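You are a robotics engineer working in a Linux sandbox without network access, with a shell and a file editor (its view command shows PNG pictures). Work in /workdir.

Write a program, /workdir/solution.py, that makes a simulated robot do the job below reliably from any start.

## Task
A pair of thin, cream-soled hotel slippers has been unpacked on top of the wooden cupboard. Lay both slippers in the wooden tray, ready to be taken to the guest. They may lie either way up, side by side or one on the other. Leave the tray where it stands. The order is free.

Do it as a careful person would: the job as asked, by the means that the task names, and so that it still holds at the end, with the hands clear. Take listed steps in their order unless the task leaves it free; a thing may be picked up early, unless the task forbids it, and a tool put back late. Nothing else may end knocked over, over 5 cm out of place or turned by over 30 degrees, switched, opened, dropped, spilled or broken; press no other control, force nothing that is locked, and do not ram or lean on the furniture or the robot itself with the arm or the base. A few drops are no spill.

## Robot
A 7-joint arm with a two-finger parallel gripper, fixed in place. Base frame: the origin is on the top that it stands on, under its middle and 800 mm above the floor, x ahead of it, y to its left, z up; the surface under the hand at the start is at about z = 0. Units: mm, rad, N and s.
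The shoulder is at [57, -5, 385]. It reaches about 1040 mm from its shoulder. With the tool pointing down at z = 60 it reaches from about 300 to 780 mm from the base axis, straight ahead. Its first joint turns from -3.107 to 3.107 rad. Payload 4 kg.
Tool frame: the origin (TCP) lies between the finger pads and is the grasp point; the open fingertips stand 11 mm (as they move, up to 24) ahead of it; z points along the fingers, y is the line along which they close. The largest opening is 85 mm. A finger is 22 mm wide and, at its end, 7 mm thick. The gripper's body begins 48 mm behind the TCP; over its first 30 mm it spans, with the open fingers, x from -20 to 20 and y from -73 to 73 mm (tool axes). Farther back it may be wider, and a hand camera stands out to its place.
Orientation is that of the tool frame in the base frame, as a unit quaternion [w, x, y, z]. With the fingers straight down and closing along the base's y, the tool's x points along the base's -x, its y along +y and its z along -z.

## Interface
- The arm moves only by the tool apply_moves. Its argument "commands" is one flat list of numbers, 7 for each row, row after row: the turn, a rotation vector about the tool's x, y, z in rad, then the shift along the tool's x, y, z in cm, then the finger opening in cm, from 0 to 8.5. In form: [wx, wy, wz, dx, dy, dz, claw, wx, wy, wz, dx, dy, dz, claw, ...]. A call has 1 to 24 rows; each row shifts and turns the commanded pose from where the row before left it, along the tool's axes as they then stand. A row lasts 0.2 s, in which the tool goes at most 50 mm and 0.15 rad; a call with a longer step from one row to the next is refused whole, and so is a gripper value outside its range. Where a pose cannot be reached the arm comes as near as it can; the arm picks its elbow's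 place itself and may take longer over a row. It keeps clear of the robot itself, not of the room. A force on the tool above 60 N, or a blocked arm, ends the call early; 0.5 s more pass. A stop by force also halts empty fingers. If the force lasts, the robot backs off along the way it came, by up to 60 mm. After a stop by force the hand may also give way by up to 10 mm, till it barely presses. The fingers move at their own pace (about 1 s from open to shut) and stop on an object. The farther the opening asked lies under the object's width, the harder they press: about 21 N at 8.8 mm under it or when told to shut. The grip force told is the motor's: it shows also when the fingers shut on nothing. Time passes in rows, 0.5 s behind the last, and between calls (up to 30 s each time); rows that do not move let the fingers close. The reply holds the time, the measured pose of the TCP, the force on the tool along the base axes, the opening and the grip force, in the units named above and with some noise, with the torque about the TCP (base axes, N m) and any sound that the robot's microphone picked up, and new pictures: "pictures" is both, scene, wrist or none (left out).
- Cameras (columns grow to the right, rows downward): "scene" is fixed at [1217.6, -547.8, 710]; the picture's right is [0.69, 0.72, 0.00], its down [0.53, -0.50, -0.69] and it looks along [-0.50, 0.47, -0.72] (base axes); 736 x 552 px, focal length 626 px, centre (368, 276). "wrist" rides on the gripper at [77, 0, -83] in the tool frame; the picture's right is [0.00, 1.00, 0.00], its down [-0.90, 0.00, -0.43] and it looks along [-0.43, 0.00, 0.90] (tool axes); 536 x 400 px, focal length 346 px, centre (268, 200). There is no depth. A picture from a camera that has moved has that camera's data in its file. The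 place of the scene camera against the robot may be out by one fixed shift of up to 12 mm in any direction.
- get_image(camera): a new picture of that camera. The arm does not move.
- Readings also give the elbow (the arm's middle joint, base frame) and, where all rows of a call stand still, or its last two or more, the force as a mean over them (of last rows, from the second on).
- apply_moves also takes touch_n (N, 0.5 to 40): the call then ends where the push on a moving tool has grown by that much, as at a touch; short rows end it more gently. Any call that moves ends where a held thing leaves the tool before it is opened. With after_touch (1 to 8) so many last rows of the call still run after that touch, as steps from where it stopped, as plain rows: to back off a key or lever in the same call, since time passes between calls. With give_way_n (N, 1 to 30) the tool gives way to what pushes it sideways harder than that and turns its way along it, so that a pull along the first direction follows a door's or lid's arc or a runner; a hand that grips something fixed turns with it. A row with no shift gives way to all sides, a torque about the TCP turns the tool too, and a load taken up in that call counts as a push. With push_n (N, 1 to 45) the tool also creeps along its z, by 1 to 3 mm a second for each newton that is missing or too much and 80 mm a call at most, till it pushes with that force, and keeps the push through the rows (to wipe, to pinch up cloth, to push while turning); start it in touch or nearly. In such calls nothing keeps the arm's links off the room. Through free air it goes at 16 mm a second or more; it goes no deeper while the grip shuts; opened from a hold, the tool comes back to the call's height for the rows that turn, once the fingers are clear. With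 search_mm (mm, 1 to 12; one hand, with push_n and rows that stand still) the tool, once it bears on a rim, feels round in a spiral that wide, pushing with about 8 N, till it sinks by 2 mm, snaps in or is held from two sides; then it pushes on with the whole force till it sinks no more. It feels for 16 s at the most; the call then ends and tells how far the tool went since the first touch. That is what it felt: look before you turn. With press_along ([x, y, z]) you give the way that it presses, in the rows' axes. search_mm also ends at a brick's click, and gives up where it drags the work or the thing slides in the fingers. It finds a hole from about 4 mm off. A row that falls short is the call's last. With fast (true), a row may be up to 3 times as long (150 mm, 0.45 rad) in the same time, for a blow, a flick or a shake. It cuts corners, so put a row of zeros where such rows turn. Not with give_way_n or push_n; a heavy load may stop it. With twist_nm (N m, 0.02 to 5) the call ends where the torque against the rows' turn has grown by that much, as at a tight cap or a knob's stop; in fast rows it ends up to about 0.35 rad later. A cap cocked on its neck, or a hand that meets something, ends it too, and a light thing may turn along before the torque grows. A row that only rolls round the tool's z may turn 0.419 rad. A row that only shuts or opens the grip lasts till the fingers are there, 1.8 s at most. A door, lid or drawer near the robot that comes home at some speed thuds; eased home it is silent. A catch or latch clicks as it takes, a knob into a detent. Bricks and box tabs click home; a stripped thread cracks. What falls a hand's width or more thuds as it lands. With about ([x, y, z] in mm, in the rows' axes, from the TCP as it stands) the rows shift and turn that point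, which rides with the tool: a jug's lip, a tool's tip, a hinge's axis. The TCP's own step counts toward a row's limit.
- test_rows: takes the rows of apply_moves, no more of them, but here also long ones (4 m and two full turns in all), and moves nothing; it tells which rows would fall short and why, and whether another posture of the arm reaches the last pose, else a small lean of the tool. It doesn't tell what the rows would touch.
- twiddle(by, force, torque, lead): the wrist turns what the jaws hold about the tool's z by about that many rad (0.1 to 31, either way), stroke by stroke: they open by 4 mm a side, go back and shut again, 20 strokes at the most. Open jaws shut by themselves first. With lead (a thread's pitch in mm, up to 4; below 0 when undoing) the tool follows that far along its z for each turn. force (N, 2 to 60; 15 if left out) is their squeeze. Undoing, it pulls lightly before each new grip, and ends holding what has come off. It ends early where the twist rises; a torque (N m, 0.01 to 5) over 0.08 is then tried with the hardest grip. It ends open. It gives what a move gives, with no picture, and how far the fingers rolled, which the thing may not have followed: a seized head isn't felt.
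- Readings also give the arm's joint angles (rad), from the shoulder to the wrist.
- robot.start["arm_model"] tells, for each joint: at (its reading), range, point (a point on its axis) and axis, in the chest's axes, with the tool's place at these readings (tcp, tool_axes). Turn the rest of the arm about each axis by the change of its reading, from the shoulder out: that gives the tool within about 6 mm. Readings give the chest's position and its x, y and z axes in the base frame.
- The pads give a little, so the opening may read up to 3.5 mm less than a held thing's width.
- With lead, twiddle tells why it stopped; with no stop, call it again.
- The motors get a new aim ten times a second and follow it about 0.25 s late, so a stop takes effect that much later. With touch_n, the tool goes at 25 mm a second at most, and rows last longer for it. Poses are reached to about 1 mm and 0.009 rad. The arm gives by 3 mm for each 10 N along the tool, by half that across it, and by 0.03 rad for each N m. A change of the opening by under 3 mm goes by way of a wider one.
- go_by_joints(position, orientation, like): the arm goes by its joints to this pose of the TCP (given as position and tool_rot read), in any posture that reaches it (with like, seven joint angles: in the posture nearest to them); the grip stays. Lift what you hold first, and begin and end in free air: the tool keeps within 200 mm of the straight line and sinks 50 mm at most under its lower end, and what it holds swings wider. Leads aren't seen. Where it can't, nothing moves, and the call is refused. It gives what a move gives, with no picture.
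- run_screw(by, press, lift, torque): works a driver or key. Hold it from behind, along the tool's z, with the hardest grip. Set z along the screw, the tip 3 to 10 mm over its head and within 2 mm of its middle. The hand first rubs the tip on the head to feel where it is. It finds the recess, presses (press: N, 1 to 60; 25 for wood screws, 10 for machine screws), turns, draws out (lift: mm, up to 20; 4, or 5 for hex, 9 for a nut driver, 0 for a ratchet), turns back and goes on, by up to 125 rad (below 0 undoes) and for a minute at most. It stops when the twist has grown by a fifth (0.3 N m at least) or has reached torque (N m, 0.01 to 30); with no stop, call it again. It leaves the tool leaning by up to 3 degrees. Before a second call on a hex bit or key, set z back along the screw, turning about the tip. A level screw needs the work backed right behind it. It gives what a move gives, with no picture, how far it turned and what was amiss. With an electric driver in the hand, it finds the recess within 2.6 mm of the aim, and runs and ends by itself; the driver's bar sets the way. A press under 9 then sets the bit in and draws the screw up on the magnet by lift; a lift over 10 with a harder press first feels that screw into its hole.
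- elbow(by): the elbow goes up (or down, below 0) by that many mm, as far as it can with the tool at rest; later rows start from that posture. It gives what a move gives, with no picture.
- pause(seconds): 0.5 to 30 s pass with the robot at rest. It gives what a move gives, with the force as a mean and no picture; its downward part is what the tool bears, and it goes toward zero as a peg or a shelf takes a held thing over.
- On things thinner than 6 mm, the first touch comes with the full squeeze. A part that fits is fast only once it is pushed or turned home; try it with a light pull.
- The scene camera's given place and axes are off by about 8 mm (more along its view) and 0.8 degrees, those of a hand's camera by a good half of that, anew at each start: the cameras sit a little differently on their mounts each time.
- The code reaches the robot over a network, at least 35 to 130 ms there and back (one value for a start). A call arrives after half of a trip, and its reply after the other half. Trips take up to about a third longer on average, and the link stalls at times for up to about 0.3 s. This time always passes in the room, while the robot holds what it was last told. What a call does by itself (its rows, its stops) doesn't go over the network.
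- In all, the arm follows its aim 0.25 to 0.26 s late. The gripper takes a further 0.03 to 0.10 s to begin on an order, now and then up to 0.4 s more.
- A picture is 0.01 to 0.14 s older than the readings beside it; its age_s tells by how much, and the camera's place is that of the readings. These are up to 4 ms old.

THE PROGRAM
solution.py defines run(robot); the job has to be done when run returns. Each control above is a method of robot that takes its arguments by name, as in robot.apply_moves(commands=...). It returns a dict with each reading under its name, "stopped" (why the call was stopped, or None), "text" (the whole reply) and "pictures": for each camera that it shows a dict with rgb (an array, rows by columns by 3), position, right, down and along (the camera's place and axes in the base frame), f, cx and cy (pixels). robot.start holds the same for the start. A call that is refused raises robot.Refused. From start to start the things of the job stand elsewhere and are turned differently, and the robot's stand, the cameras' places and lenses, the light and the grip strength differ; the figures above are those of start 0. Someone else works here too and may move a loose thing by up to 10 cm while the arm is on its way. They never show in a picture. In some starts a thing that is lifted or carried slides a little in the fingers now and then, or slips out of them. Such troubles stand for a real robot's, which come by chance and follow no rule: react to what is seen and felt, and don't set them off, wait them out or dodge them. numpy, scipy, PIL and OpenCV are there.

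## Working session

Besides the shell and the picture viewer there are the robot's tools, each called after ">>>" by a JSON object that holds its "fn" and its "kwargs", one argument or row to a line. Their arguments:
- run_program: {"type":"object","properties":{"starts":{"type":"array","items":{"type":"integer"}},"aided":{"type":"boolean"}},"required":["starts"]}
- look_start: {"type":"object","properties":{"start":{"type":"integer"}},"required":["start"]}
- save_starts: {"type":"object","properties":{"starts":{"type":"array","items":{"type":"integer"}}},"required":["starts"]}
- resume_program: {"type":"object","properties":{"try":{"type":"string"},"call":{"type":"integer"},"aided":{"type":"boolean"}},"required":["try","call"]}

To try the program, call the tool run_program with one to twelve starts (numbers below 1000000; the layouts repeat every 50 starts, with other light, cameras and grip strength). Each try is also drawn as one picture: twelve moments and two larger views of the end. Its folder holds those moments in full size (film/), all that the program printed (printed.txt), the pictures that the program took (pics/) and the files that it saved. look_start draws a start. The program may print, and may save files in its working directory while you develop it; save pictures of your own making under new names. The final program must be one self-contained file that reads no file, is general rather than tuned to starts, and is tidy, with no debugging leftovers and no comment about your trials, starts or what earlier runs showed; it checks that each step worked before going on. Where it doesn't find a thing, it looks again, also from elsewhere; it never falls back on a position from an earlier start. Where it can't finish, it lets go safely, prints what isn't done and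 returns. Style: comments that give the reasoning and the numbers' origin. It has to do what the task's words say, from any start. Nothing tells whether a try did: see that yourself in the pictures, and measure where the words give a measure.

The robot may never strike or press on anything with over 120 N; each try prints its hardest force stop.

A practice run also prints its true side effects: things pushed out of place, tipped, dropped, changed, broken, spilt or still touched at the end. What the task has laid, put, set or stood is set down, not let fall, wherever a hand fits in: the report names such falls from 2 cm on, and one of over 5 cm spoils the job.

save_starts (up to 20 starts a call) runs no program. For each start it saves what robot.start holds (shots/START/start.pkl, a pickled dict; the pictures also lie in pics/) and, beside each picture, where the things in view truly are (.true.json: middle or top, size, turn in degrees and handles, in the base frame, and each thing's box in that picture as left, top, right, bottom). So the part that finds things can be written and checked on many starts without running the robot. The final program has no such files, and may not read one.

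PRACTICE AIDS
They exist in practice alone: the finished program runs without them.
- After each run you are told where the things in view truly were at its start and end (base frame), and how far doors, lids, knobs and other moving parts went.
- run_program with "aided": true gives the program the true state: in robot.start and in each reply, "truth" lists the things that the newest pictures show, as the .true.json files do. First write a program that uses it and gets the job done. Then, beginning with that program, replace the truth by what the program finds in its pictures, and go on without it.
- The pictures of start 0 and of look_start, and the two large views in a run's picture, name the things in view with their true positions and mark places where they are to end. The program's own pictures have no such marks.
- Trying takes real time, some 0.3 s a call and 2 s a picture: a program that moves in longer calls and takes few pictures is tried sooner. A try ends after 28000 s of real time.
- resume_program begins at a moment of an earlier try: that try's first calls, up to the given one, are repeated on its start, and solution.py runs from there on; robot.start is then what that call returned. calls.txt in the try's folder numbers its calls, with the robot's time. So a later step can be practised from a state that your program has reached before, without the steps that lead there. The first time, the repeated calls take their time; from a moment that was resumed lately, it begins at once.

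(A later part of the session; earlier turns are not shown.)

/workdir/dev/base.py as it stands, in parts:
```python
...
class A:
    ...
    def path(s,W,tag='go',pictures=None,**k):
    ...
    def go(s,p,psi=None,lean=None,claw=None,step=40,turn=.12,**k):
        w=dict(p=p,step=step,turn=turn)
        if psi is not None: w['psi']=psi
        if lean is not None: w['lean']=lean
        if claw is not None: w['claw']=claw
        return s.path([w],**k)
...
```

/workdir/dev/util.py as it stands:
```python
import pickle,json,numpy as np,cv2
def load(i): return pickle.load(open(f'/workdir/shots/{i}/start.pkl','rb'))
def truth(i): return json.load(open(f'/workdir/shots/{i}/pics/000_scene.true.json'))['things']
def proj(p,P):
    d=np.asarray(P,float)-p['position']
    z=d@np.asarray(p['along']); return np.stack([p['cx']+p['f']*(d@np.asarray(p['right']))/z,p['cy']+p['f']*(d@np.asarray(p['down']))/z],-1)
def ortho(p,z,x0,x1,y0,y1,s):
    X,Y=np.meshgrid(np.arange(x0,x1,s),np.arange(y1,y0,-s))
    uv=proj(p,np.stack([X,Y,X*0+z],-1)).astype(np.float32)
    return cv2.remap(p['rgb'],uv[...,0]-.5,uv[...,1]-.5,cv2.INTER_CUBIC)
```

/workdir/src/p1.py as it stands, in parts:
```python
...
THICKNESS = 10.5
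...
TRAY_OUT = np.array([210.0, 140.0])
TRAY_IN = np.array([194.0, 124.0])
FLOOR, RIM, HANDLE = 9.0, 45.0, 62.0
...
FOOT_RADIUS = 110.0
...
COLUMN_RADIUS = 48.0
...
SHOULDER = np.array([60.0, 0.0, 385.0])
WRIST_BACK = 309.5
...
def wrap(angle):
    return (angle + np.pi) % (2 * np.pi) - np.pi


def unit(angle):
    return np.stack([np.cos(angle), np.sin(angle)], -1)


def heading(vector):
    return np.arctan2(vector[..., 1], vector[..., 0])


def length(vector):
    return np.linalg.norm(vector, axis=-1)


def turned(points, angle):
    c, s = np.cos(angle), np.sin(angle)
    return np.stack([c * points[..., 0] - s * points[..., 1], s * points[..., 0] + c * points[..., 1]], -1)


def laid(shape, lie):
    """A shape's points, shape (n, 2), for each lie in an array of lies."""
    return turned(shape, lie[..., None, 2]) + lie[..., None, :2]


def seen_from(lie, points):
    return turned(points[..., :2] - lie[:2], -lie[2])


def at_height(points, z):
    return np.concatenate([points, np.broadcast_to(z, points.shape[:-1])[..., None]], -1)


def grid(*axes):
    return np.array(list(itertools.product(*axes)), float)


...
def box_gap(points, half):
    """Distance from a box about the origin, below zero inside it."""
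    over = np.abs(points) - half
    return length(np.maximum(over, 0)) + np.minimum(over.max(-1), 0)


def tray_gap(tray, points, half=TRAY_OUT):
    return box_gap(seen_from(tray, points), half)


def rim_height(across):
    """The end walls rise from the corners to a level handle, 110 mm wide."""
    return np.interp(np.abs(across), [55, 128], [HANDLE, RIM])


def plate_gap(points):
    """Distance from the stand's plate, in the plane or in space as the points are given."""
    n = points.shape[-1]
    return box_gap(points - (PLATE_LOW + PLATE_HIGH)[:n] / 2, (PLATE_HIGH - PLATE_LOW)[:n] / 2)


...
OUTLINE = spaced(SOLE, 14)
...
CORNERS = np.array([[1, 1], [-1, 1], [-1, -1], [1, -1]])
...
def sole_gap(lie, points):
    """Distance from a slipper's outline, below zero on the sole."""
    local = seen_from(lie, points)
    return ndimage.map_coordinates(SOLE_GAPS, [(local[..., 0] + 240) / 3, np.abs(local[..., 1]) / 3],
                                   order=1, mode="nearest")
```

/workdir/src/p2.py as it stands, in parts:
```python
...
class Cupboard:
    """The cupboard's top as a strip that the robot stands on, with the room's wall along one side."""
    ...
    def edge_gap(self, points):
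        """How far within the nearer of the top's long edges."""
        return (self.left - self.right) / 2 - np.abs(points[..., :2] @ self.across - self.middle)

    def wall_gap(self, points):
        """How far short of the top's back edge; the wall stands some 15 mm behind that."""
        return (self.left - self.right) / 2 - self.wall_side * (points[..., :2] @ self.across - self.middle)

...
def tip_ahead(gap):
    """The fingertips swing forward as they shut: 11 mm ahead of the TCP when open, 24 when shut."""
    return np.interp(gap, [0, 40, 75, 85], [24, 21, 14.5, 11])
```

```bash
cd /workdir; cat > src/p3.py <<'EOF'

# ---------------------------------------------------------------- the hand and its reach

OPEN, TIPS = 85.0, 40.0         # openings: round a heel, and with both fingertips on a sole
HEEL_HOLD = -101.0              # the fingers' place along a slipper, where it has just become 85 mm wide
WEDGE = 22.0                    # they come down this much nearer the heel's end, where it is narrower
HOVER, CLEAR, CARRY = 100.0, 135.0, 165.0   # heights: over the tray, over the stand, and with a toe hanging 70 mm down
STROKE = 22.0                   # how far one pull takes a slipper that the tray stands on


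def rotation(pose):
    """The tool's axes for a pose, or for each in an array of poses."""
    flat = pose.reshape(-1, 6)
    lean = Rotation.from_rotvec(np.c_[flat[:, 5], -flat[:, 4], np.zeros(len(flat))])
    turn = Rotation.from_rotvec(flat[:, 3:4] * [0, 0, 1])
    return ((lean * turn).as_matrix() * [1, -1, -1]).reshape(pose.shape[:-1] + (3, 3))


def bearing(points):
    return heading(points[..., :2] - SHOULDER[:2])


def stretch(pose):
    """From the shoulder to the wrist; the elbow's range allows 244 to 735 mm."""
    return length(pose[..., :3] - WRIST_BACK * rotation(pose)[..., 2] - SHOULDER)


def in_reach(pose):
    return np.abs(stretch(pose) - 484) < 231


def leaned_into_reach(poses):
    """The poses with as little lean toward or away from the base added as brings them within reach."""
    poses = np.array(poses, float)
    for _ in range(30):
        distance = stretch(poses)
        step = 1.0 * (distance > 712) - (distance < 256)
        if not step.any():
            break
        poses[..., 4:] += np.radians(1.5) * step[..., None] * unit(bearing(poses))
    return poses


def raised(pose, z):
    return np.r_[pose[:2], max(pose[2], z), pose[3:]]


def moved(pose, shift=(0, 0), up=0.0):
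    return pose + np.r_[shift, up, 0, 0, 0]


def on_tips(spot, turn, lean, gap, z):
    """The pose with the middle of the fingertips over a spot and their lowest corner at height z."""
    pose = np.concatenate([at_height(spot, 0), np.asarray(turn)[..., None], lean], -1)
    axes = rotation(pose)
    pose[..., :3] -= tip_ahead(gap) * axes[..., 2]
    pose[..., 2] += z + np.abs(axes[..., 2, :2]) @ [10, gap / 2 + 5]
    return pose


def hand_points(gap):
    """Points on the fingers, body, wrist and cameras in the tool frame, from the data and from pictures."""
    tip, knuckle = tip_ahead(gap), 52 + gap / 4
    parts = [grid((-x, 0, x), (-outer, -inner, inner, outer), (z,)) for z, x, inner, outer in
             np.linspace((tip, 11, gap / 2, gap / 2 + 7), (-30, 15, gap / 2, knuckle - 8), 5)]
    parts.append(grid((-20, 0, 20), np.linspace(-knuckle, knuckle, 9), (-48, -78)))
    parts += [at_height(46 * unit(np.arange(8) * np.pi / 4), z) for z in (-85, -150, -230, -310)]
    parts.append(grid((55, 70, 85, 100), (-18, 18), (-66, -102)))
    parts.append(grid((82,), (-46, 0, 46), (-115, -160)))
    parts.append(grid((-58,), (-25, 0, 25), (-70, -115)))
    return np.vstack(parts)


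HANDS = {gap: hand_points(gap) for gap in (OPEN, TIPS)}


def hand_at(pose, gap):
    return pose[..., None, :3] + HANDS[gap] @ np.swapaxes(rotation(pose), -1, -2)


def finger_spots(pose, gap):
    """The corners of both fingertips, seen from above."""
    corners = grid((-11, 11), (-gap / 2 - 7, -gap / 2, gap / 2, gap / 2 + 7), (tip_ahead(gap),))
    return (pose[..., None, :3] + corners @ np.swapaxes(rotation(pose), -1, -2))[..., :2]


# ---------------------------------------------------------------- planning

class Layout:
    """Where things are, and what the hand can do among them."""

    def __init__(self, cupboard, tray, outside, inside):
        self.cupboard, self.tray, self.outside, self.inside = cupboard, tray, outside, inside
        self.tray_lift = THICKNESS if any(self.under_tray(lie) > 0 for lie in outside) else 0.0
        self.known_places = {}

    def under_tray(self, lie):
        """How deep a slipper reaches under the tray; below zero, its distance from the tray."""
        corners = sole_gap(lie, laid(CORNERS * TRAY_OUT, self.tray)).min()
        return -min(tray_gap(self.tray, laid(OUTLINE, lie)).min(), corners)

    def others(self, lie):
        return [other for other in self.outside if other is not lie]

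    def tray_room(self, points):
        local = seen_from(self.tray, points)
        beside = np.abs(box_gap(local, (TRAY_OUT + TRAY_IN) / 2)) - 8
        top = np.where(np.abs(local[..., 0]) > TRAY_IN[0] - 15, rim_height(local[..., 1]), RIM) + self.tray_lift
        return np.maximum(beside, points[..., 2] - top).min(-1)

    def fixed_room(self, points):
        """The least distance from the stand and the room's wall, less a margin."""
        foot = np.maximum(length(points[..., :2]) - FOOT_RADIUS, points[..., 2] - 45)
        column = length(points[..., :2] - SHOULDER[:2]) - COLUMN_RADIUS - 20
        return np.minimum.reduce([foot - 8, column, plate_gap(points) - 12, self.cupboard.wall_gap(points) - 5]).min(-1)

    def room(self, pose, gap):
        points = hand_at(pose, gap)
        return np.minimum(self.tray_room(points), self.fixed_room(points))

    def wound(self, pose):
        """The pose's heading taken round the way that the last joint can go.

        Near that joint's limit the arm helps with its elbow, which swings to the side against
        the turn. So the hand turns far only the way that takes the elbow off the room's wall.
        """
        side, pose = self.cupboard.wall_side, pose.copy()
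        pose[..., 3] = bearing(pose) + side * (wrap(side * (pose[..., 3] - bearing(pose)) - 0.65) + 0.65)
        return pose

    @staticmethod
    def twist_cost(pose):
        return 25 * np.maximum(np.abs(pose[..., 3] - bearing(pose)) - 2.0, 0)

    def hold_pose(self, lie, hold, z=0.0):
        """The hand round a slipper's heel. A hold is (lean toward the toe, camera's side from the toe)."""
        forward = unit(lie[..., 2])
        return self.wound(on_tips(lie[..., :2] + HEEL_HOLD * forward, lie[..., 2] + hold[1], hold[0] * forward, OPEN, z))

    def place(self, hold, start=None):
        """The best (cost, lie, pose) in which to lay down a slipper held so, or None."""
        if hold not in self.known_places:
            self.known_places[hold] = self.places(hold)
        cost, lies, poses = self.known_places[hold]
        if not len(cost):
            return None
        if start is not None:
            cost = cost + 5 * np.abs(poses[:, 3] - start[3]) + 0.02 * length(lies[:, :2] - start[:2])
        best = np.argmin(cost)
        return cost[best], lies[best], poses[best]

    def places(self, hold):
        lies = np.c_[laid(IN_TRAY[:, :2], self.tray), IN_TRAY[:, 2] + self.tray[2]]
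        level = self.hold_pose(lies, hold, FLOOR)
        lean = leaned_into_reach(level)[:, 4:]
        poses = on_tips(lies[:, :2] + HEEL_HOLD * unit(lies[:, 2]), level[:, 3], lean, OPEN, FLOOR)
        # Leaning for reach tips the slipper, and what is tipped up falls when let go:
        # 25 degrees leave its middle some 25 mm over the floor. It may not be tipped toe down.
        tipped = lean - level[:, 4:]
        toe_up = np.degrees((tipped * unit(lies[:, 2])).sum(-1))
        tipped = np.degrees(length(tipped))
        keep = (tipped < 27) & (toe_up > -4) & (stretch(poses) < 718)
        lies, poses, tipped, margin = lies[keep], poses[keep], tipped[keep], IN_TRAY[keep, 3]
        if not len(lies):
            return [], lies, poses
        room = self.room(poses, OPEN)
        cost = 1.2 * tipped - 1.5 * np.minimum(margin, 32) - 1.5 * np.minimum(room, 20) + self.twist_cost(poses) + 78
        for other in self.inside:
            cost = cost + 25 * (sole_gap(other, laid(OUTLINE * 0.8, lies)) < 0).mean(-1)
        return cost[room > 6], lies[room > 6], poses[room > 6]

    def picks(self, lie, others, spare=0.0):
        """The ways to take up a slipper as it lies and lay it in the tray, as (cost, hold), best first."""
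        outline = laid(OUTLINE, lie)
        heel = outline[OUTLINE[:, 0] < -60]
        lanes = laid(grid(np.linspace(HEEL_HOLD - WEDGE - 11, HEEL_HOLD + 11, 4), (-50, 0, 50)), lie)
        if (self.under_tray(lie) > 6 or plate_gap(heel).min() < 4 + spare
                or self.cupboard.edge_gap(lie[:2] + HEEL_HOLD * unit(lie[2])) < spare - 15
                or any(sole_gap(other, lanes).min() < 3 + spare for other in others)):
            return []
        found = []
        # Leaning toward the heel brings a heel close to the base within reach and still holds well.
        for hold in itertools.product(np.radians([0, -8, -15, -22, -28]), (0.0, np.pi)):
            pose = self.hold_pose(lie, hold)
            entry = moved(pose, -WEDGE * unit(lie[2]))
            way = np.array([pose, entry, raised(entry, 50), raised(entry, HOVER)])
            if not (np.abs(stretch(way) - 484) < 230 - spare).all() or self.room(way, OPEN).min() < 3 + spare:
                continue
            place = self.place(hold, pose)
            if place:
                found.append((place[0] + self.twist_cost(pose) - 0.6 * np.degrees(hold[0]), hold))
        return sorted(found)

    def pressing(self, spots, turns, z=THICKNESS):
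        """Poses with both fingertips on a sole, leaning about the line between them where reach calls for it."""
        leans = np.radians([0, 5, -5, 10, -10, 15, -15, 20, -20, 25, -25, 30, -30])
        tried = on_tips(np.repeat(spots[:, None], len(leans), 1), np.repeat(turns[:, None], len(leans), 1),
                        leans[:, None] * unit(turns)[:, None], TIPS, z)
        return tried[np.arange(len(spots)), np.argmax(in_reach(tried) & in_reach(tried + [0, 0, 50, 0, 0, 0]), 1)]

    def slipper_room(self, lies):
        """How far slippers that lie so are from the stand's foot and the wall, and from tipping off the edge."""
        outlines = laid(OUTLINE, lies)
        return np.minimum.reduce([length(outlines).min(-1) - FOOT_RADIUS, self.cupboard.wall_gap(outlines).min(-1) + 5,
                                  self.cupboard.edge_gap(lies) - 45, self.cupboard.edge_gap(outlines).min(-1) + 75])

    def slide_poses(self, lies, others, z=THICKNESS):
        """The best (cost, poses) for two fingertips that take a slipper through these lies, or None."""
        found = []
        for along, turn in itertools.product((0, 40, -40, 85, -85), np.arange(4) * np.pi / 2):
            poses = self.pressing(lies[:, :2] + along * unit(lies[:, 2]), lies[:, 2] + turn, z)
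            middle = poses[len(poses) // 2]
            poses[:, 3] += self.wound(middle)[3] - middle[3]
            spots = finger_spots(poses, TIPS)
            if (not in_reach(poses).all() or np.abs(self.wound(poses)[:, 3] - poses[:, 3]).max() > 1
                    or np.abs(np.diff(poses[:, 4:], axis=0)).max() > 0.3 or self.cupboard.edge_gap(spots).min() < 5
                    or any(sole_gap(other, spots[0]).min() < 0 for other in others)
                    or self.room(np.vstack([poses, raised(poses[0], 70), raised(poses[-1], 70)]), TIPS).min() < 5):
                continue
            found.append((0.1 * abs(along) + 60 * length(poses[:, 4:]).max() + self.twist_cost(poses).max(), poses))
        return min(found, key=lambda option: option[0], default=None)

    def slides(self, lie):
        """Slides that leave a slipper ready to be picked up, as (cost, poses), roughly best first."""
        others = self.others(lie)
        changes = grid(np.arange(-150, 181, 30), np.arange(-150, 151, 30), np.radians(np.arange(-180, 181, 15)))
        changes[:, :2] = turned(changes[:, :2], self.cupboard.angle)
        paths = lie + changes[:, None] * np.linspace(0, 1, 11)[:, None]
        outlines = laid(OUTLINE, paths)
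        # On the way it may come no nearer to anything than it is, unless there is room to spare.
        room = np.minimum(self.slipper_room(paths), tray_gap(self.tray, outlines).min(-1))
        keep = (room.min(-1) > min(room[0, 0] - 1, 8)) & (room[:, -1] > 8)
        cost = 0.2 * length(changes[:, :2]) + 14 * np.abs(changes[:, 2]) - 0.3 * np.minimum(room[:, -1], 30)
        for other in others:
            cost += 3 * np.maximum(-sole_gap(other, outlines[:, 1:]).min(-1), 0).mean(-1)
        for index in np.flatnonzero(keep)[np.argsort(cost[keep])][:400]:
            if self.picks(paths[index, -1], others, spare=8):
                way = self.slide_poses(paths[index], others)
                if way:
                    yield cost[index] + way[0], way[1]

    def pulls(self, lie):
        """Ways to inch a slipper out from under the tray, as (cost, stop, strokes), best first.

        The fingertips press beside the tray's wall and pull; the tray comes along. They lift and
        go back to `stop`, which puts the tray back, while the slipper stays. Each stroke is a
        pair of poses; it may also swing the free end round the held one, past the stand's foot.
        """
        body = laid(np.vstack([OUTLINE * scale for scale in (1, 0.6, 0.2)]), lie)
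        depth = tray_gap(self.tray, body)
        pinch = body[depth <= max(depth.min(), 0)].mean(0)
        found = []
        for direction, aside in itertools.product(self.tray[2] + np.radians(np.arange(0, 360, 15)), range(-48, 49, 8)):
            out = unit(direction)
            if out @ (lie[:2] - pinch) < 0.3 * length(lie[:2] - pinch):
                continue
            spots = pinch + aside * unit(direction + np.pi / 2) + np.arange(160, -10, -1.0)[:, None] * out
            spots = spots[np.abs(tray_gap(self.tray, spots) - 20) < 25]
            if not len(spots):
                continue
            poses = self.wound(self.pressing(spots, np.full(len(spots), direction + np.pi), THICKNESS + 6))
            stop = poses[np.argmax(self.tray_room(hand_at(poses, TIPS)) < 0)]
            spot = finger_spots(stop, TIPS).mean(0)
            # A push that meets the wall askew would slide along it.
            square = (tray_gap(self.tray, spot + out) - tray_gap(self.tray, spot))
            if square < 0.8 or sole_gap(lie, finger_spots(stop, TIPS)).max() > 4:
                continue
            for swing in np.radians([0, 4, -4, 8, -8, 12, -12]):
                option = self.strokes(lie, pinch, spot + 3 * out, stop[3], swing)
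                if option:
                    found.append((option[0] + 0.4 * abs(aside) + 60 * (1 - square), stop, option[1]))
        return sorted(found, key=lambda option: option[0])

    def strokes(self, lie, pinch, spot, turn, swing):
        others, pull = self.others(lie), -STROKE * unit(turn)
        poses = self.pressing(np.array([spot, pinch + pull + turned(spot - pinch, swing)]), np.array([turn, turn + swing]))
        spots = finger_spots(poses, TIPS)
        if (not in_reach(poses).all() or self.fixed_room(hand_at(poses, TIPS)).min() < 0
                or self.cupboard.edge_gap(spots).min() < 0 or any(sole_gap(other, spots[0]).min() < 0 for other in others)):
            return None
        cost, usable = self.twist_cost(poses[0]), 0
        for count in range(10):
            if sole_gap(lie, spots[0]).max() <= 4 and usable == count:
                usable += 1
            lie = np.r_[pinch + pull + turned(lie[:2] - pinch, swing), lie[2] + swing]
            cost += 8 + 20 * abs(swing) + 1.5 * max(8 - self.slipper_room(lie), 0) + 6 * (usable <= count)
            cost += sum(0.5 * max(-sole_gap(other, laid(OUTLINE, lie)).min(), 0) for other in others)
            if self.under_tray(lie) < -8:
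                return (cost, [poses] * min(usable, 3)) if usable else None
        return None


def lies_in_tray():
    """Lies in the tray's own frame that fit between its walls, each with its margin."""
    lies = grid(np.arange(-120, 121, 12), np.arange(-60, 61, 10), np.radians(np.arange(0, 360, 7.5)))
    margin = -box_gap(laid(OUTLINE, lies), TRAY_IN).max(-1)
    return np.c_[lies, margin][margin > 11]


IN_TRAY = lies_in_tray()

EOF
cat > dev/tp.py <<'EOF'
import sys,time; sys.path.insert(0,'dev')
exec(open('src/p1.py').read()+open('src/p2.py').read()+open('src/p3.py').read())
from util import truth
import json
np.set_printoptions(precision=0,suppress=True,linewidth=200)
def tl(t):
    c=np.array(t['corners']); d=[np.linalg.norm(c[i]-c[(i+1)%4]) for i in range(4)]
    i=int(np.argmin(d)); heel=(c[i]+c[(i+1)%4])/2; toe=(c[(i+2)%4]+c[(i+3)%4])/2
    return np.r_[(heel+toe)[:2]/2,heading(toe-heel)]
def world(i):
    T=truth(i); T=T+json.load(open(f'shots/{i}/pics/000_wrist.true.json'))['things']
    S=[]
    for t in T:
        if 'slipper' in t['name'] and not any(length(s[:2]-tl(t)[:2])<5 for s in S): S.append(tl(t))
    t=[t for t in T if 'tea' in t['name']][0]; tray=np.r_[t['top'][:2],np.radians(t['yaw'])]
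    c=Cupboard.__new__(Cupboard); c.angle=np.pi/2 if i==24 else 0.; c.along,c.across=unit(c.angle),unit(c.angle+np.pi/2); c.wall_side=1
    d=[t for t in T if 'drawer' in t['name']]
    off=(np.array(d[0]['centre'][:2])@c.across-3) if d else (0 if max(s[1] for s in S)>85 else -50)
    c.right,c.left=-138+off,278+off; c.middle=(c.left+c.right)/2
    return c,tray,S
def f(l): return '(%d %d %d)'%(l[0],l[1],np.degrees(wrap(l[2])))
def apply(lie,a,b):
    pa,pb=[finger_spots(x,TIPS).mean(0) for x in(a,b)]; d=b[3]-a[3]
    return np.r_[pb+turned(lie[:2]-pa,d),lie[2]+d]
if __name__=='__main__':
  print(len(IN_TRAY))
  for i in map(int,sys.argv[1:]) if sys.argv[1:] else range(50):
    c,tray,S=world(i); I=[]; out=f'{i}: '; t0=time.time()
    for _ in range(14):
        if not S: break
        L=Layout(c,tray,S,I)
        P=[(p[0],k) for k,s in enumerate(S) for p in [L.picks(s,L.others(s))] if p]
        if P:
            (cost,h),k=min(P); _,lie,pose=L.place(h,L.hold_pose(S[k],h)); g=L.hold_pose(S[k],h)
            out+='pick %d/%s c%d rho%.1f>%.1f tip%d; '%(np.degrees(h[0]),'H' if h[1] else 'T',cost,g[3]-bearing(g),pose[3]-bearing(pose),np.degrees(length(pose[4:]-h[0]*unit(lie[2])))); I.append(lie); S.pop(k); continue
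        D=[(o[0],k,o[1]) for k,s in enumerate(S) if L.under_tray(s)<=6 for o in itertools.islice(L.slides(s),4)]
        if D:
            cost,k,poses=min(D,key=lambda o:o[0]); n=apply(S[k],poses[0],poses[-1]); out+='slide c%d %s>%s; '%(cost,f(S[k]),f(n)); S[k]=n; continue
        R=[(o[0],k,o[2]) for k,s in enumerate(S) if L.under_tray(s)>6 for o in L.pulls(s)[:1]]
        if R:
            cost,k,st=min(R,key=lambda o:o[0]); out+='pull%d c%d x%d sw%d; '%(k,cost,len(st),np.degrees(st[0][1,3]-st[0][0,3]))
            for a,b in st: S[k]=apply(S[k],a,b)
            continue
        out+='STUCK '+' '.join(f(s)+'u%d'%L.under_tray(s) for s in S); break
    print(out,'%.0fs'%(time.time()-t0),flush=True)
EOF
python3 dev/tp.py
```

```text
1138
0: pick 0/H c28 rho-0.2>2.0 tip7; pick -28/T c82 rho0.7>-1.2 tip25;  2s
1: pick 0/T c55 rho2.9>0.4 tip9; pick -22/T c128 rho0.4>0.5 tip25;  2s
2: pick 0/H c5 rho-0.3>-0.0 tip0; pick -28/T c38 rho0.4>0.2 tip0;  2s
3: pick 0/H c33 rho-0.2>2.5 tip0; pick -22/T c61 rho0.4>0.2 tip19;  3s
4: pick 0/H c23 rho-0.2>2.1 tip0; pick -22/T c54 rho0.4>-0.1 tip13;  3s
5: pick 0/H c28 rho-0.2>-2.3 tip0; pick -28/T c68 rho0.7>0.1 tip21;  3s
6: pick -22/T c27 rho0.5>-1.3 tip0; pull0 c24 x3 sw0; pick 0/H c25 rho-0.2>1.2 tip0;  4s
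7: pick 0/H c5 rho-0.2>0.0 tip0; pick -28/T c35 rho0.7>0.3 tip0;  1s
8: pull1 c24 x3 sw0; pick 0/H c9 rho-0.4>0.9 tip0; pull0 c37 x3 sw4; slide c54 (234 -63 27)>(294 86 72); pick -28/H c32 rho-1.9>-1.5 tip0;  12s
9: pick -22/T c25 rho0.4>1.3 tip0; slide c-3 (366 120 -176)>(336 120 -176); pick 0/H c23 rho-0.3>1.1 tip0;  5s
10: pick 0/H c5 rho-0.3>0.1 tip0; pick -28/T c36 rho0.6>0.5 tip0;  2s
11: pick 0/H c10 rho-0.2>-1.0 tip0; pick -22/T c39 rho0.4>-1.6 tip0;  2s
12: pick 0/T c62 rho2.9>-0.1 tip10; slide c-3 (350 -30 8)>(380 -30 8); pick -14/T c70 rho0.3>-0.3 tip26;  6s
13: pick 0/T c55 rho2.9>0.3 tip9; slide c-3 (350 -30 8)>(380 -30 8); pick -14/T c63 rho0.3>0.1 tip24;  5s
14: slide c11 (260 -83 22)>(290 -83 22); pick -28/T c25 rho1.1>0.0 tip0; pull0 c20 x2 sw-3; pick 0/H c17 rho-0.7>-0.3 tip0;  5s
15: pick -22/H c18 rho-0.3>-0.0 tip0; pull0 c16 x2 sw0; slide c23 (257 -16 6)>(287 73 6); pick -28/T c37 rho-0.3>0.1 tip0;  5s
16: pull1 c25 x2 sw-3; pick 0/H c10 rho-0.8>0.3 tip0; pull0 c42 x3 sw0; pull0 c18 x2 sw0; pick -22/T c34 rho1.1>0.9 tip0;  13s
17: pick 0/H c14 rho-0.2>-1.3 tip0; pick -28/T c49 rho0.7>1.9 tip0;  2s
18: pick 0/H c25 rho-0.3>2.0 tip4; pick -28/T c80 rho0.4>-1.4 tip22;  2s
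19: pick 0/H c47 rho-0.2>2.6 tip6; pick -22/T c69 rho0.4>0.2 tip25;  3s
20: pick -14/T c57 rho0.6>-0.4 tip26; pick 0/T c79 rho3.0>0.3 tip12;  4s
21: pick -22/T c22 rho-0.1>-0.5 tip0; pull0 c26 x3 sw0; pick 0/H c17 rho-0.3>-0.2 tip0;  4s
22: pick 0/H c33 rho-0.2>2.5 tip0; pick -22/T c60 rho0.4>0.1 tip18;  3s
23: pick 0/H c10 rho-0.2>1.0 tip0; pick -22/T c38 rho0.4>1.7 tip0;  2s
24: pick 0/T c59 rho2.8>0.3 tip12; slide c3 (30 350 98)>(30 410 98); pick -8/T c59 rho0.1>0.6 tip24;  5s
25: pick -8/H c9 rho-0.2>0.0 tip0; pick -22/T c36 rho0.4>-0.5 tip0;  2s
26: pick 0/H c17 rho-0.1>1.6 tip1; pick -14/T c50 rho0.6>-1.4 tip9;  3s
27: pull1 c8 x1 sw0; pick -14/H c13 rho-0.3>-0.1 tip0; pull0 c24 x1 sw0; pick -28/T c38 rho0.4>0.1 tip0;  9s
28: pick 0/H c13 rho-0.3>1.3 tip0; pick -28/T c48 rho0.4>1.8 tip1;  2s
29: slide c-2 (291 112 -179)>(291 142 -179); pick 0/H c5 rho-0.4>0.0 tip0; pull0 c26 x3 sw0; slide c18 (262 -10 9)>(292 49 9); pick -28/T c37 rho-0.1>0.2 tip0;  9s
30: pick -28/T c29 rho0.4>-0.9 tip0; pull0 c18 x2 sw0; pick 0/H c22 rho-0.3>-0.7 tip0;  4s
31: pick -22/T c22 rho0.4>-0.0 tip0; pull0 c18 x2 sw0; pick 0/H c21 rho-0.2>-0.1 tip3;  4s
32: pick -22/T c23 rho0.4>-0.6 tip0; pull0 c29 x3 sw0; pick -22/H c33 rho-0.4>-0.4 tip0;  4s
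33: pick -22/H c19 rho-0.2>0.0 tip0; pick -22/T c46 rho0.4>0.8 tip4;  3s
34: STUCK (350 -80 8)u-161 (369 70 -176)u-115 11s
35: pick -8/H c10 rho-0.3>-0.0 tip0; pick -28/T c43 rho0.4>-0.6 tip0;  2s
36: pull0 c50 x3 sw0; pull0 c24 x3 sw0; slide c85 (197 -104 15)>(227 -74 105); pick 0/H c11 rho-0.6>-0.2 tip0; pull0 c65 x3 sw-4; pull0 c34 x3 sw0; pull0 c8 x1 sw0; pick 0/H c18 rho-0.6>0.1 tip0;  25s
37: pick 0/H c10 rho-0.3>1.0 tip0; pick -28/T c42 rho0.4>1.7 tip0;  2s
38: pick 0/H c28 rho-0.3>-2.2 tip3; pick -28/T c79 rho0.4>1.0 tip25;  2s
39: pick 0/H c47 rho-0.2>2.0 tip19; pick -22/T c96 rho0.4>-0.8 tip26;  2s
40: slide c76 (168 95 136)>(138 184 -178); pick 0/H c7 rho-0.8>-0.2 tip0; pull0 c24 x3 sw0; slide c25 (258 17 27)>(288 77 57); pick -28/T c36 rho1.0>0.2 tip0;  8s
41: pick 0/H c77 rho-0.2>2.3 tip26; slide c5 (350 -30 8)>(350 -30 68); pick 0/T c91 rho1.6>-0.6 tip25;  6s
42: pick -8/H c11 rho-0.2>-0.5 tip0; pick -22/T c34 rho0.4>-0.2 tip0;  2s
43: pick -14/H c15 rho-0.2>-0.0 tip0; pick -28/T c46 rho0.7>-0.1 tip4;  2s
44: pick -14/T c19 rho0.9>-0.3 tip0; pull0 c16 x2 sw0; slide c10 (266 78 -179)>(236 108 -179); pick 0/H c19 rho-0.4>-0.1 tip0;  6s
45: pick -28/T c26 rho0.4>0.0 tip0; slide c0 (306 119 -176)>(276 149 -176); pick 0/H c16 rho-0.4>-0.1 tip0;  4s
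46: pick -14/T c20 rho0.3>-1.0 tip0; pull0 c29 x3 sw0; pick 0/H c21 rho-0.4>-0.6 tip0;  4s
47: slide c14 (258 -35 11)>(288 -65 -3); pick -28/T c25 rho0.4>-0.6 tip0; slide c37 (191 103 158)>(251 43 128); pick 0/H c17 rho-0.8>-0.7 tip0;  7s
48: pick -22/T c22 rho0.4>0.2 tip0; slide c-3 (369 120 -176)>(369 149 -176); pick -8/H c28 rho-0.3>0.0 tip3;  5s
49: pick 0/H c19 rho-0.3>-2.0 tip0; pick -28/T c53 rho0.4>0.4 tip9;  2s
```

```bash
cd /workdir; cat > dev/t34.py <<'EOF'
import sys; sys.path.insert(0,'dev')
from tp import *
for i in (34,41):
  c,tray,S=world(i); L=Layout(c,tray,S,[]); print(tray,c.left)
  for hold in ((0,0),(0,np.pi),(np.radians(10),0)):
    lies=np.c_[laid(IN_TRAY[:,:2],tray),IN_TRAY[:,2]+tray[2]]
    level=L.hold_pose(lies,hold,FLOOR); lean=leaned_into_reach(level)[:,4:]
    poses=on_tips(lies[:,:2]+HEEL_HOLD*unit(lies[:,2]),level[:,3],lean,OPEN,FLOOR)
    t=lean-level[:,4:]; up=np.degrees((t*unit(lies[:,2])).sum(-1)); t=np.degrees(length(t))
    H=hand_at(poses,OPEN); tr=L.tray_room(H); fr=L.fixed_room(H)
    print(hold)
    for k in np.argsort(t-np.minimum(tr,8))[:6]: print('  ',f(lies[k]),IN_TRAY[k,3].round(),'tip %d up %d st %d tray %d fixed %d z %d'%(t[k],up[k],stretch(poses[k]),tr[k],fr[k],poses[k,2]))
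EOF
python3 dev/t34.py
```

```text
[970.  -6.  -1.] 228
(0, 0)
   (972 19 -44) 17.0 tip 26 up 17 st 703 tray 4 fixed 69 z 38
   (931 20 -66) 20.0 tip 25 up 6 st 703 tray 3 fixed 51 z 39
   (969 31 -44) 17.0 tip 27 up 17 st 701 tray 4 fixed 58 z 38
   (966 42 -44) 17.0 tip 27 up 16 st 699 tray 4 fixed 47 z 38
   (921 17 -74) 20.0 tip 26 up 3 st 699 tray 4 fixed 50 z 40
   (924 6 -74) 26.0 tip 26 up 4 st 701 tray 4 fixed 61 z 40
(0, 3.141592653589793)
   (972 19 -44) 17.0 tip 26 up 17 st 703 tray 4 fixed 48 z 38
   (931 20 -66) 20.0 tip 25 up 6 st 703 tray 3 fixed 15 z 39
   (969 31 -44) 17.0 tip 27 up 17 st 701 tray 4 fixed 38 z 38
   (966 42 -44) 17.0 tip 27 up 16 st 699 tray 4 fixed 27 z 38
   (921 17 -74) 20.0 tip 26 up 3 st 699 tray 4 fixed 12 z 40
   (924 6 -74) 26.0 tip 26 up 4 st 701 tray 4 fixed 23 z 40
(np.float64(0.17453292519943295), 0)
   (976 8 -44) 17.0 tip 21 up 13 st 705 tray 4 fixed 70 z 35
   (972 19 -44) 17.0 tip 20 up 13 st 703 tray 4 fixed 58 z 35
   (969 31 -44) 17.0 tip 21 up 13 st 702 tray 4 fixed 47 z 35
   (966 42 -44) 17.0 tip 21 up 12 st 700 tray 4 fixed 36 z 35
   (963 17 -36) 18.0 tip 14 up 11 st 708 tray -3 fixed 68 z 30
   (960 28 -36) 18.0 tip 15 up 11 st 706 tray -3 fixed 56 z 30
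[997.  35.  -1.] 278
(0, 0)
   (957 64 -34) 11.0 tip 22 up 16 st 703 tray 9 fixed 83 z 34
   (943 35 -49) 20.0 tip 22 up 12 st 704 tray 8 fixed 101 z 36
   (965 71 -26) 15.0 tip 22 up 18 st 703 tray 7 fixed 85 z 32
   (973 77 -26) 15.0 tip 24 up 19 st 704 tray 8 fixed 79 z 33
   (980 68 -18) 17.0 tip 24 up 21 st 704 tray 8 fixed 98 z 31
   (973 62 -26) 27.0 tip 24 up 19 st 702 tray 8 fixed 94 z 33
(0, 3.141592653589793)
   (957 64 -34) 11.0 tip 22 up 16 st 703 tray 9 fixed 74 z 34
   (943 35 -49) 20.0 tip 22 up 12 st 704 tray 8 fixed 75 z 36
   (965 71 -26) 15.0 tip 22 up 18 st 703 tray 7 fixed 85 z 32
   (973 77 -26) 15.0 tip 24 up 19 st 704 tray 8 fixed 79 z 33
   (973 62 -26) 27.0 tip 24 up 19 st 702 tray 8 fixed 94 z 33
   (965 55 -34) 23.0 tip 23 up 17 st 702 tray 7 fixed 83 z 34
(np.float64(0.17453292519943295), 0)
   (973 62 -26) 27.0 tip 15 up 12 st 707 tray 10 fixed 87 z 29
   (980 68 -18) 17.0 tip 15 up 13 st 705 tray 9 fixed 93 z 28
   (965 55 -34) 23.0 tip 16 up 12 st 704 tray 8 fixed 83 z 31
   (988 59 -18) 17.0 tip 16 up 14 st 705 tray 8 fixed 102 z 28
   (981 53 -26) 37.0 tip 16 up 13 st 706 tray 9 fixed 96 z 30
   (989 44 -26) 37.0 tip 18 up 15 st 705 tray 8 fixed 105 z 30
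```

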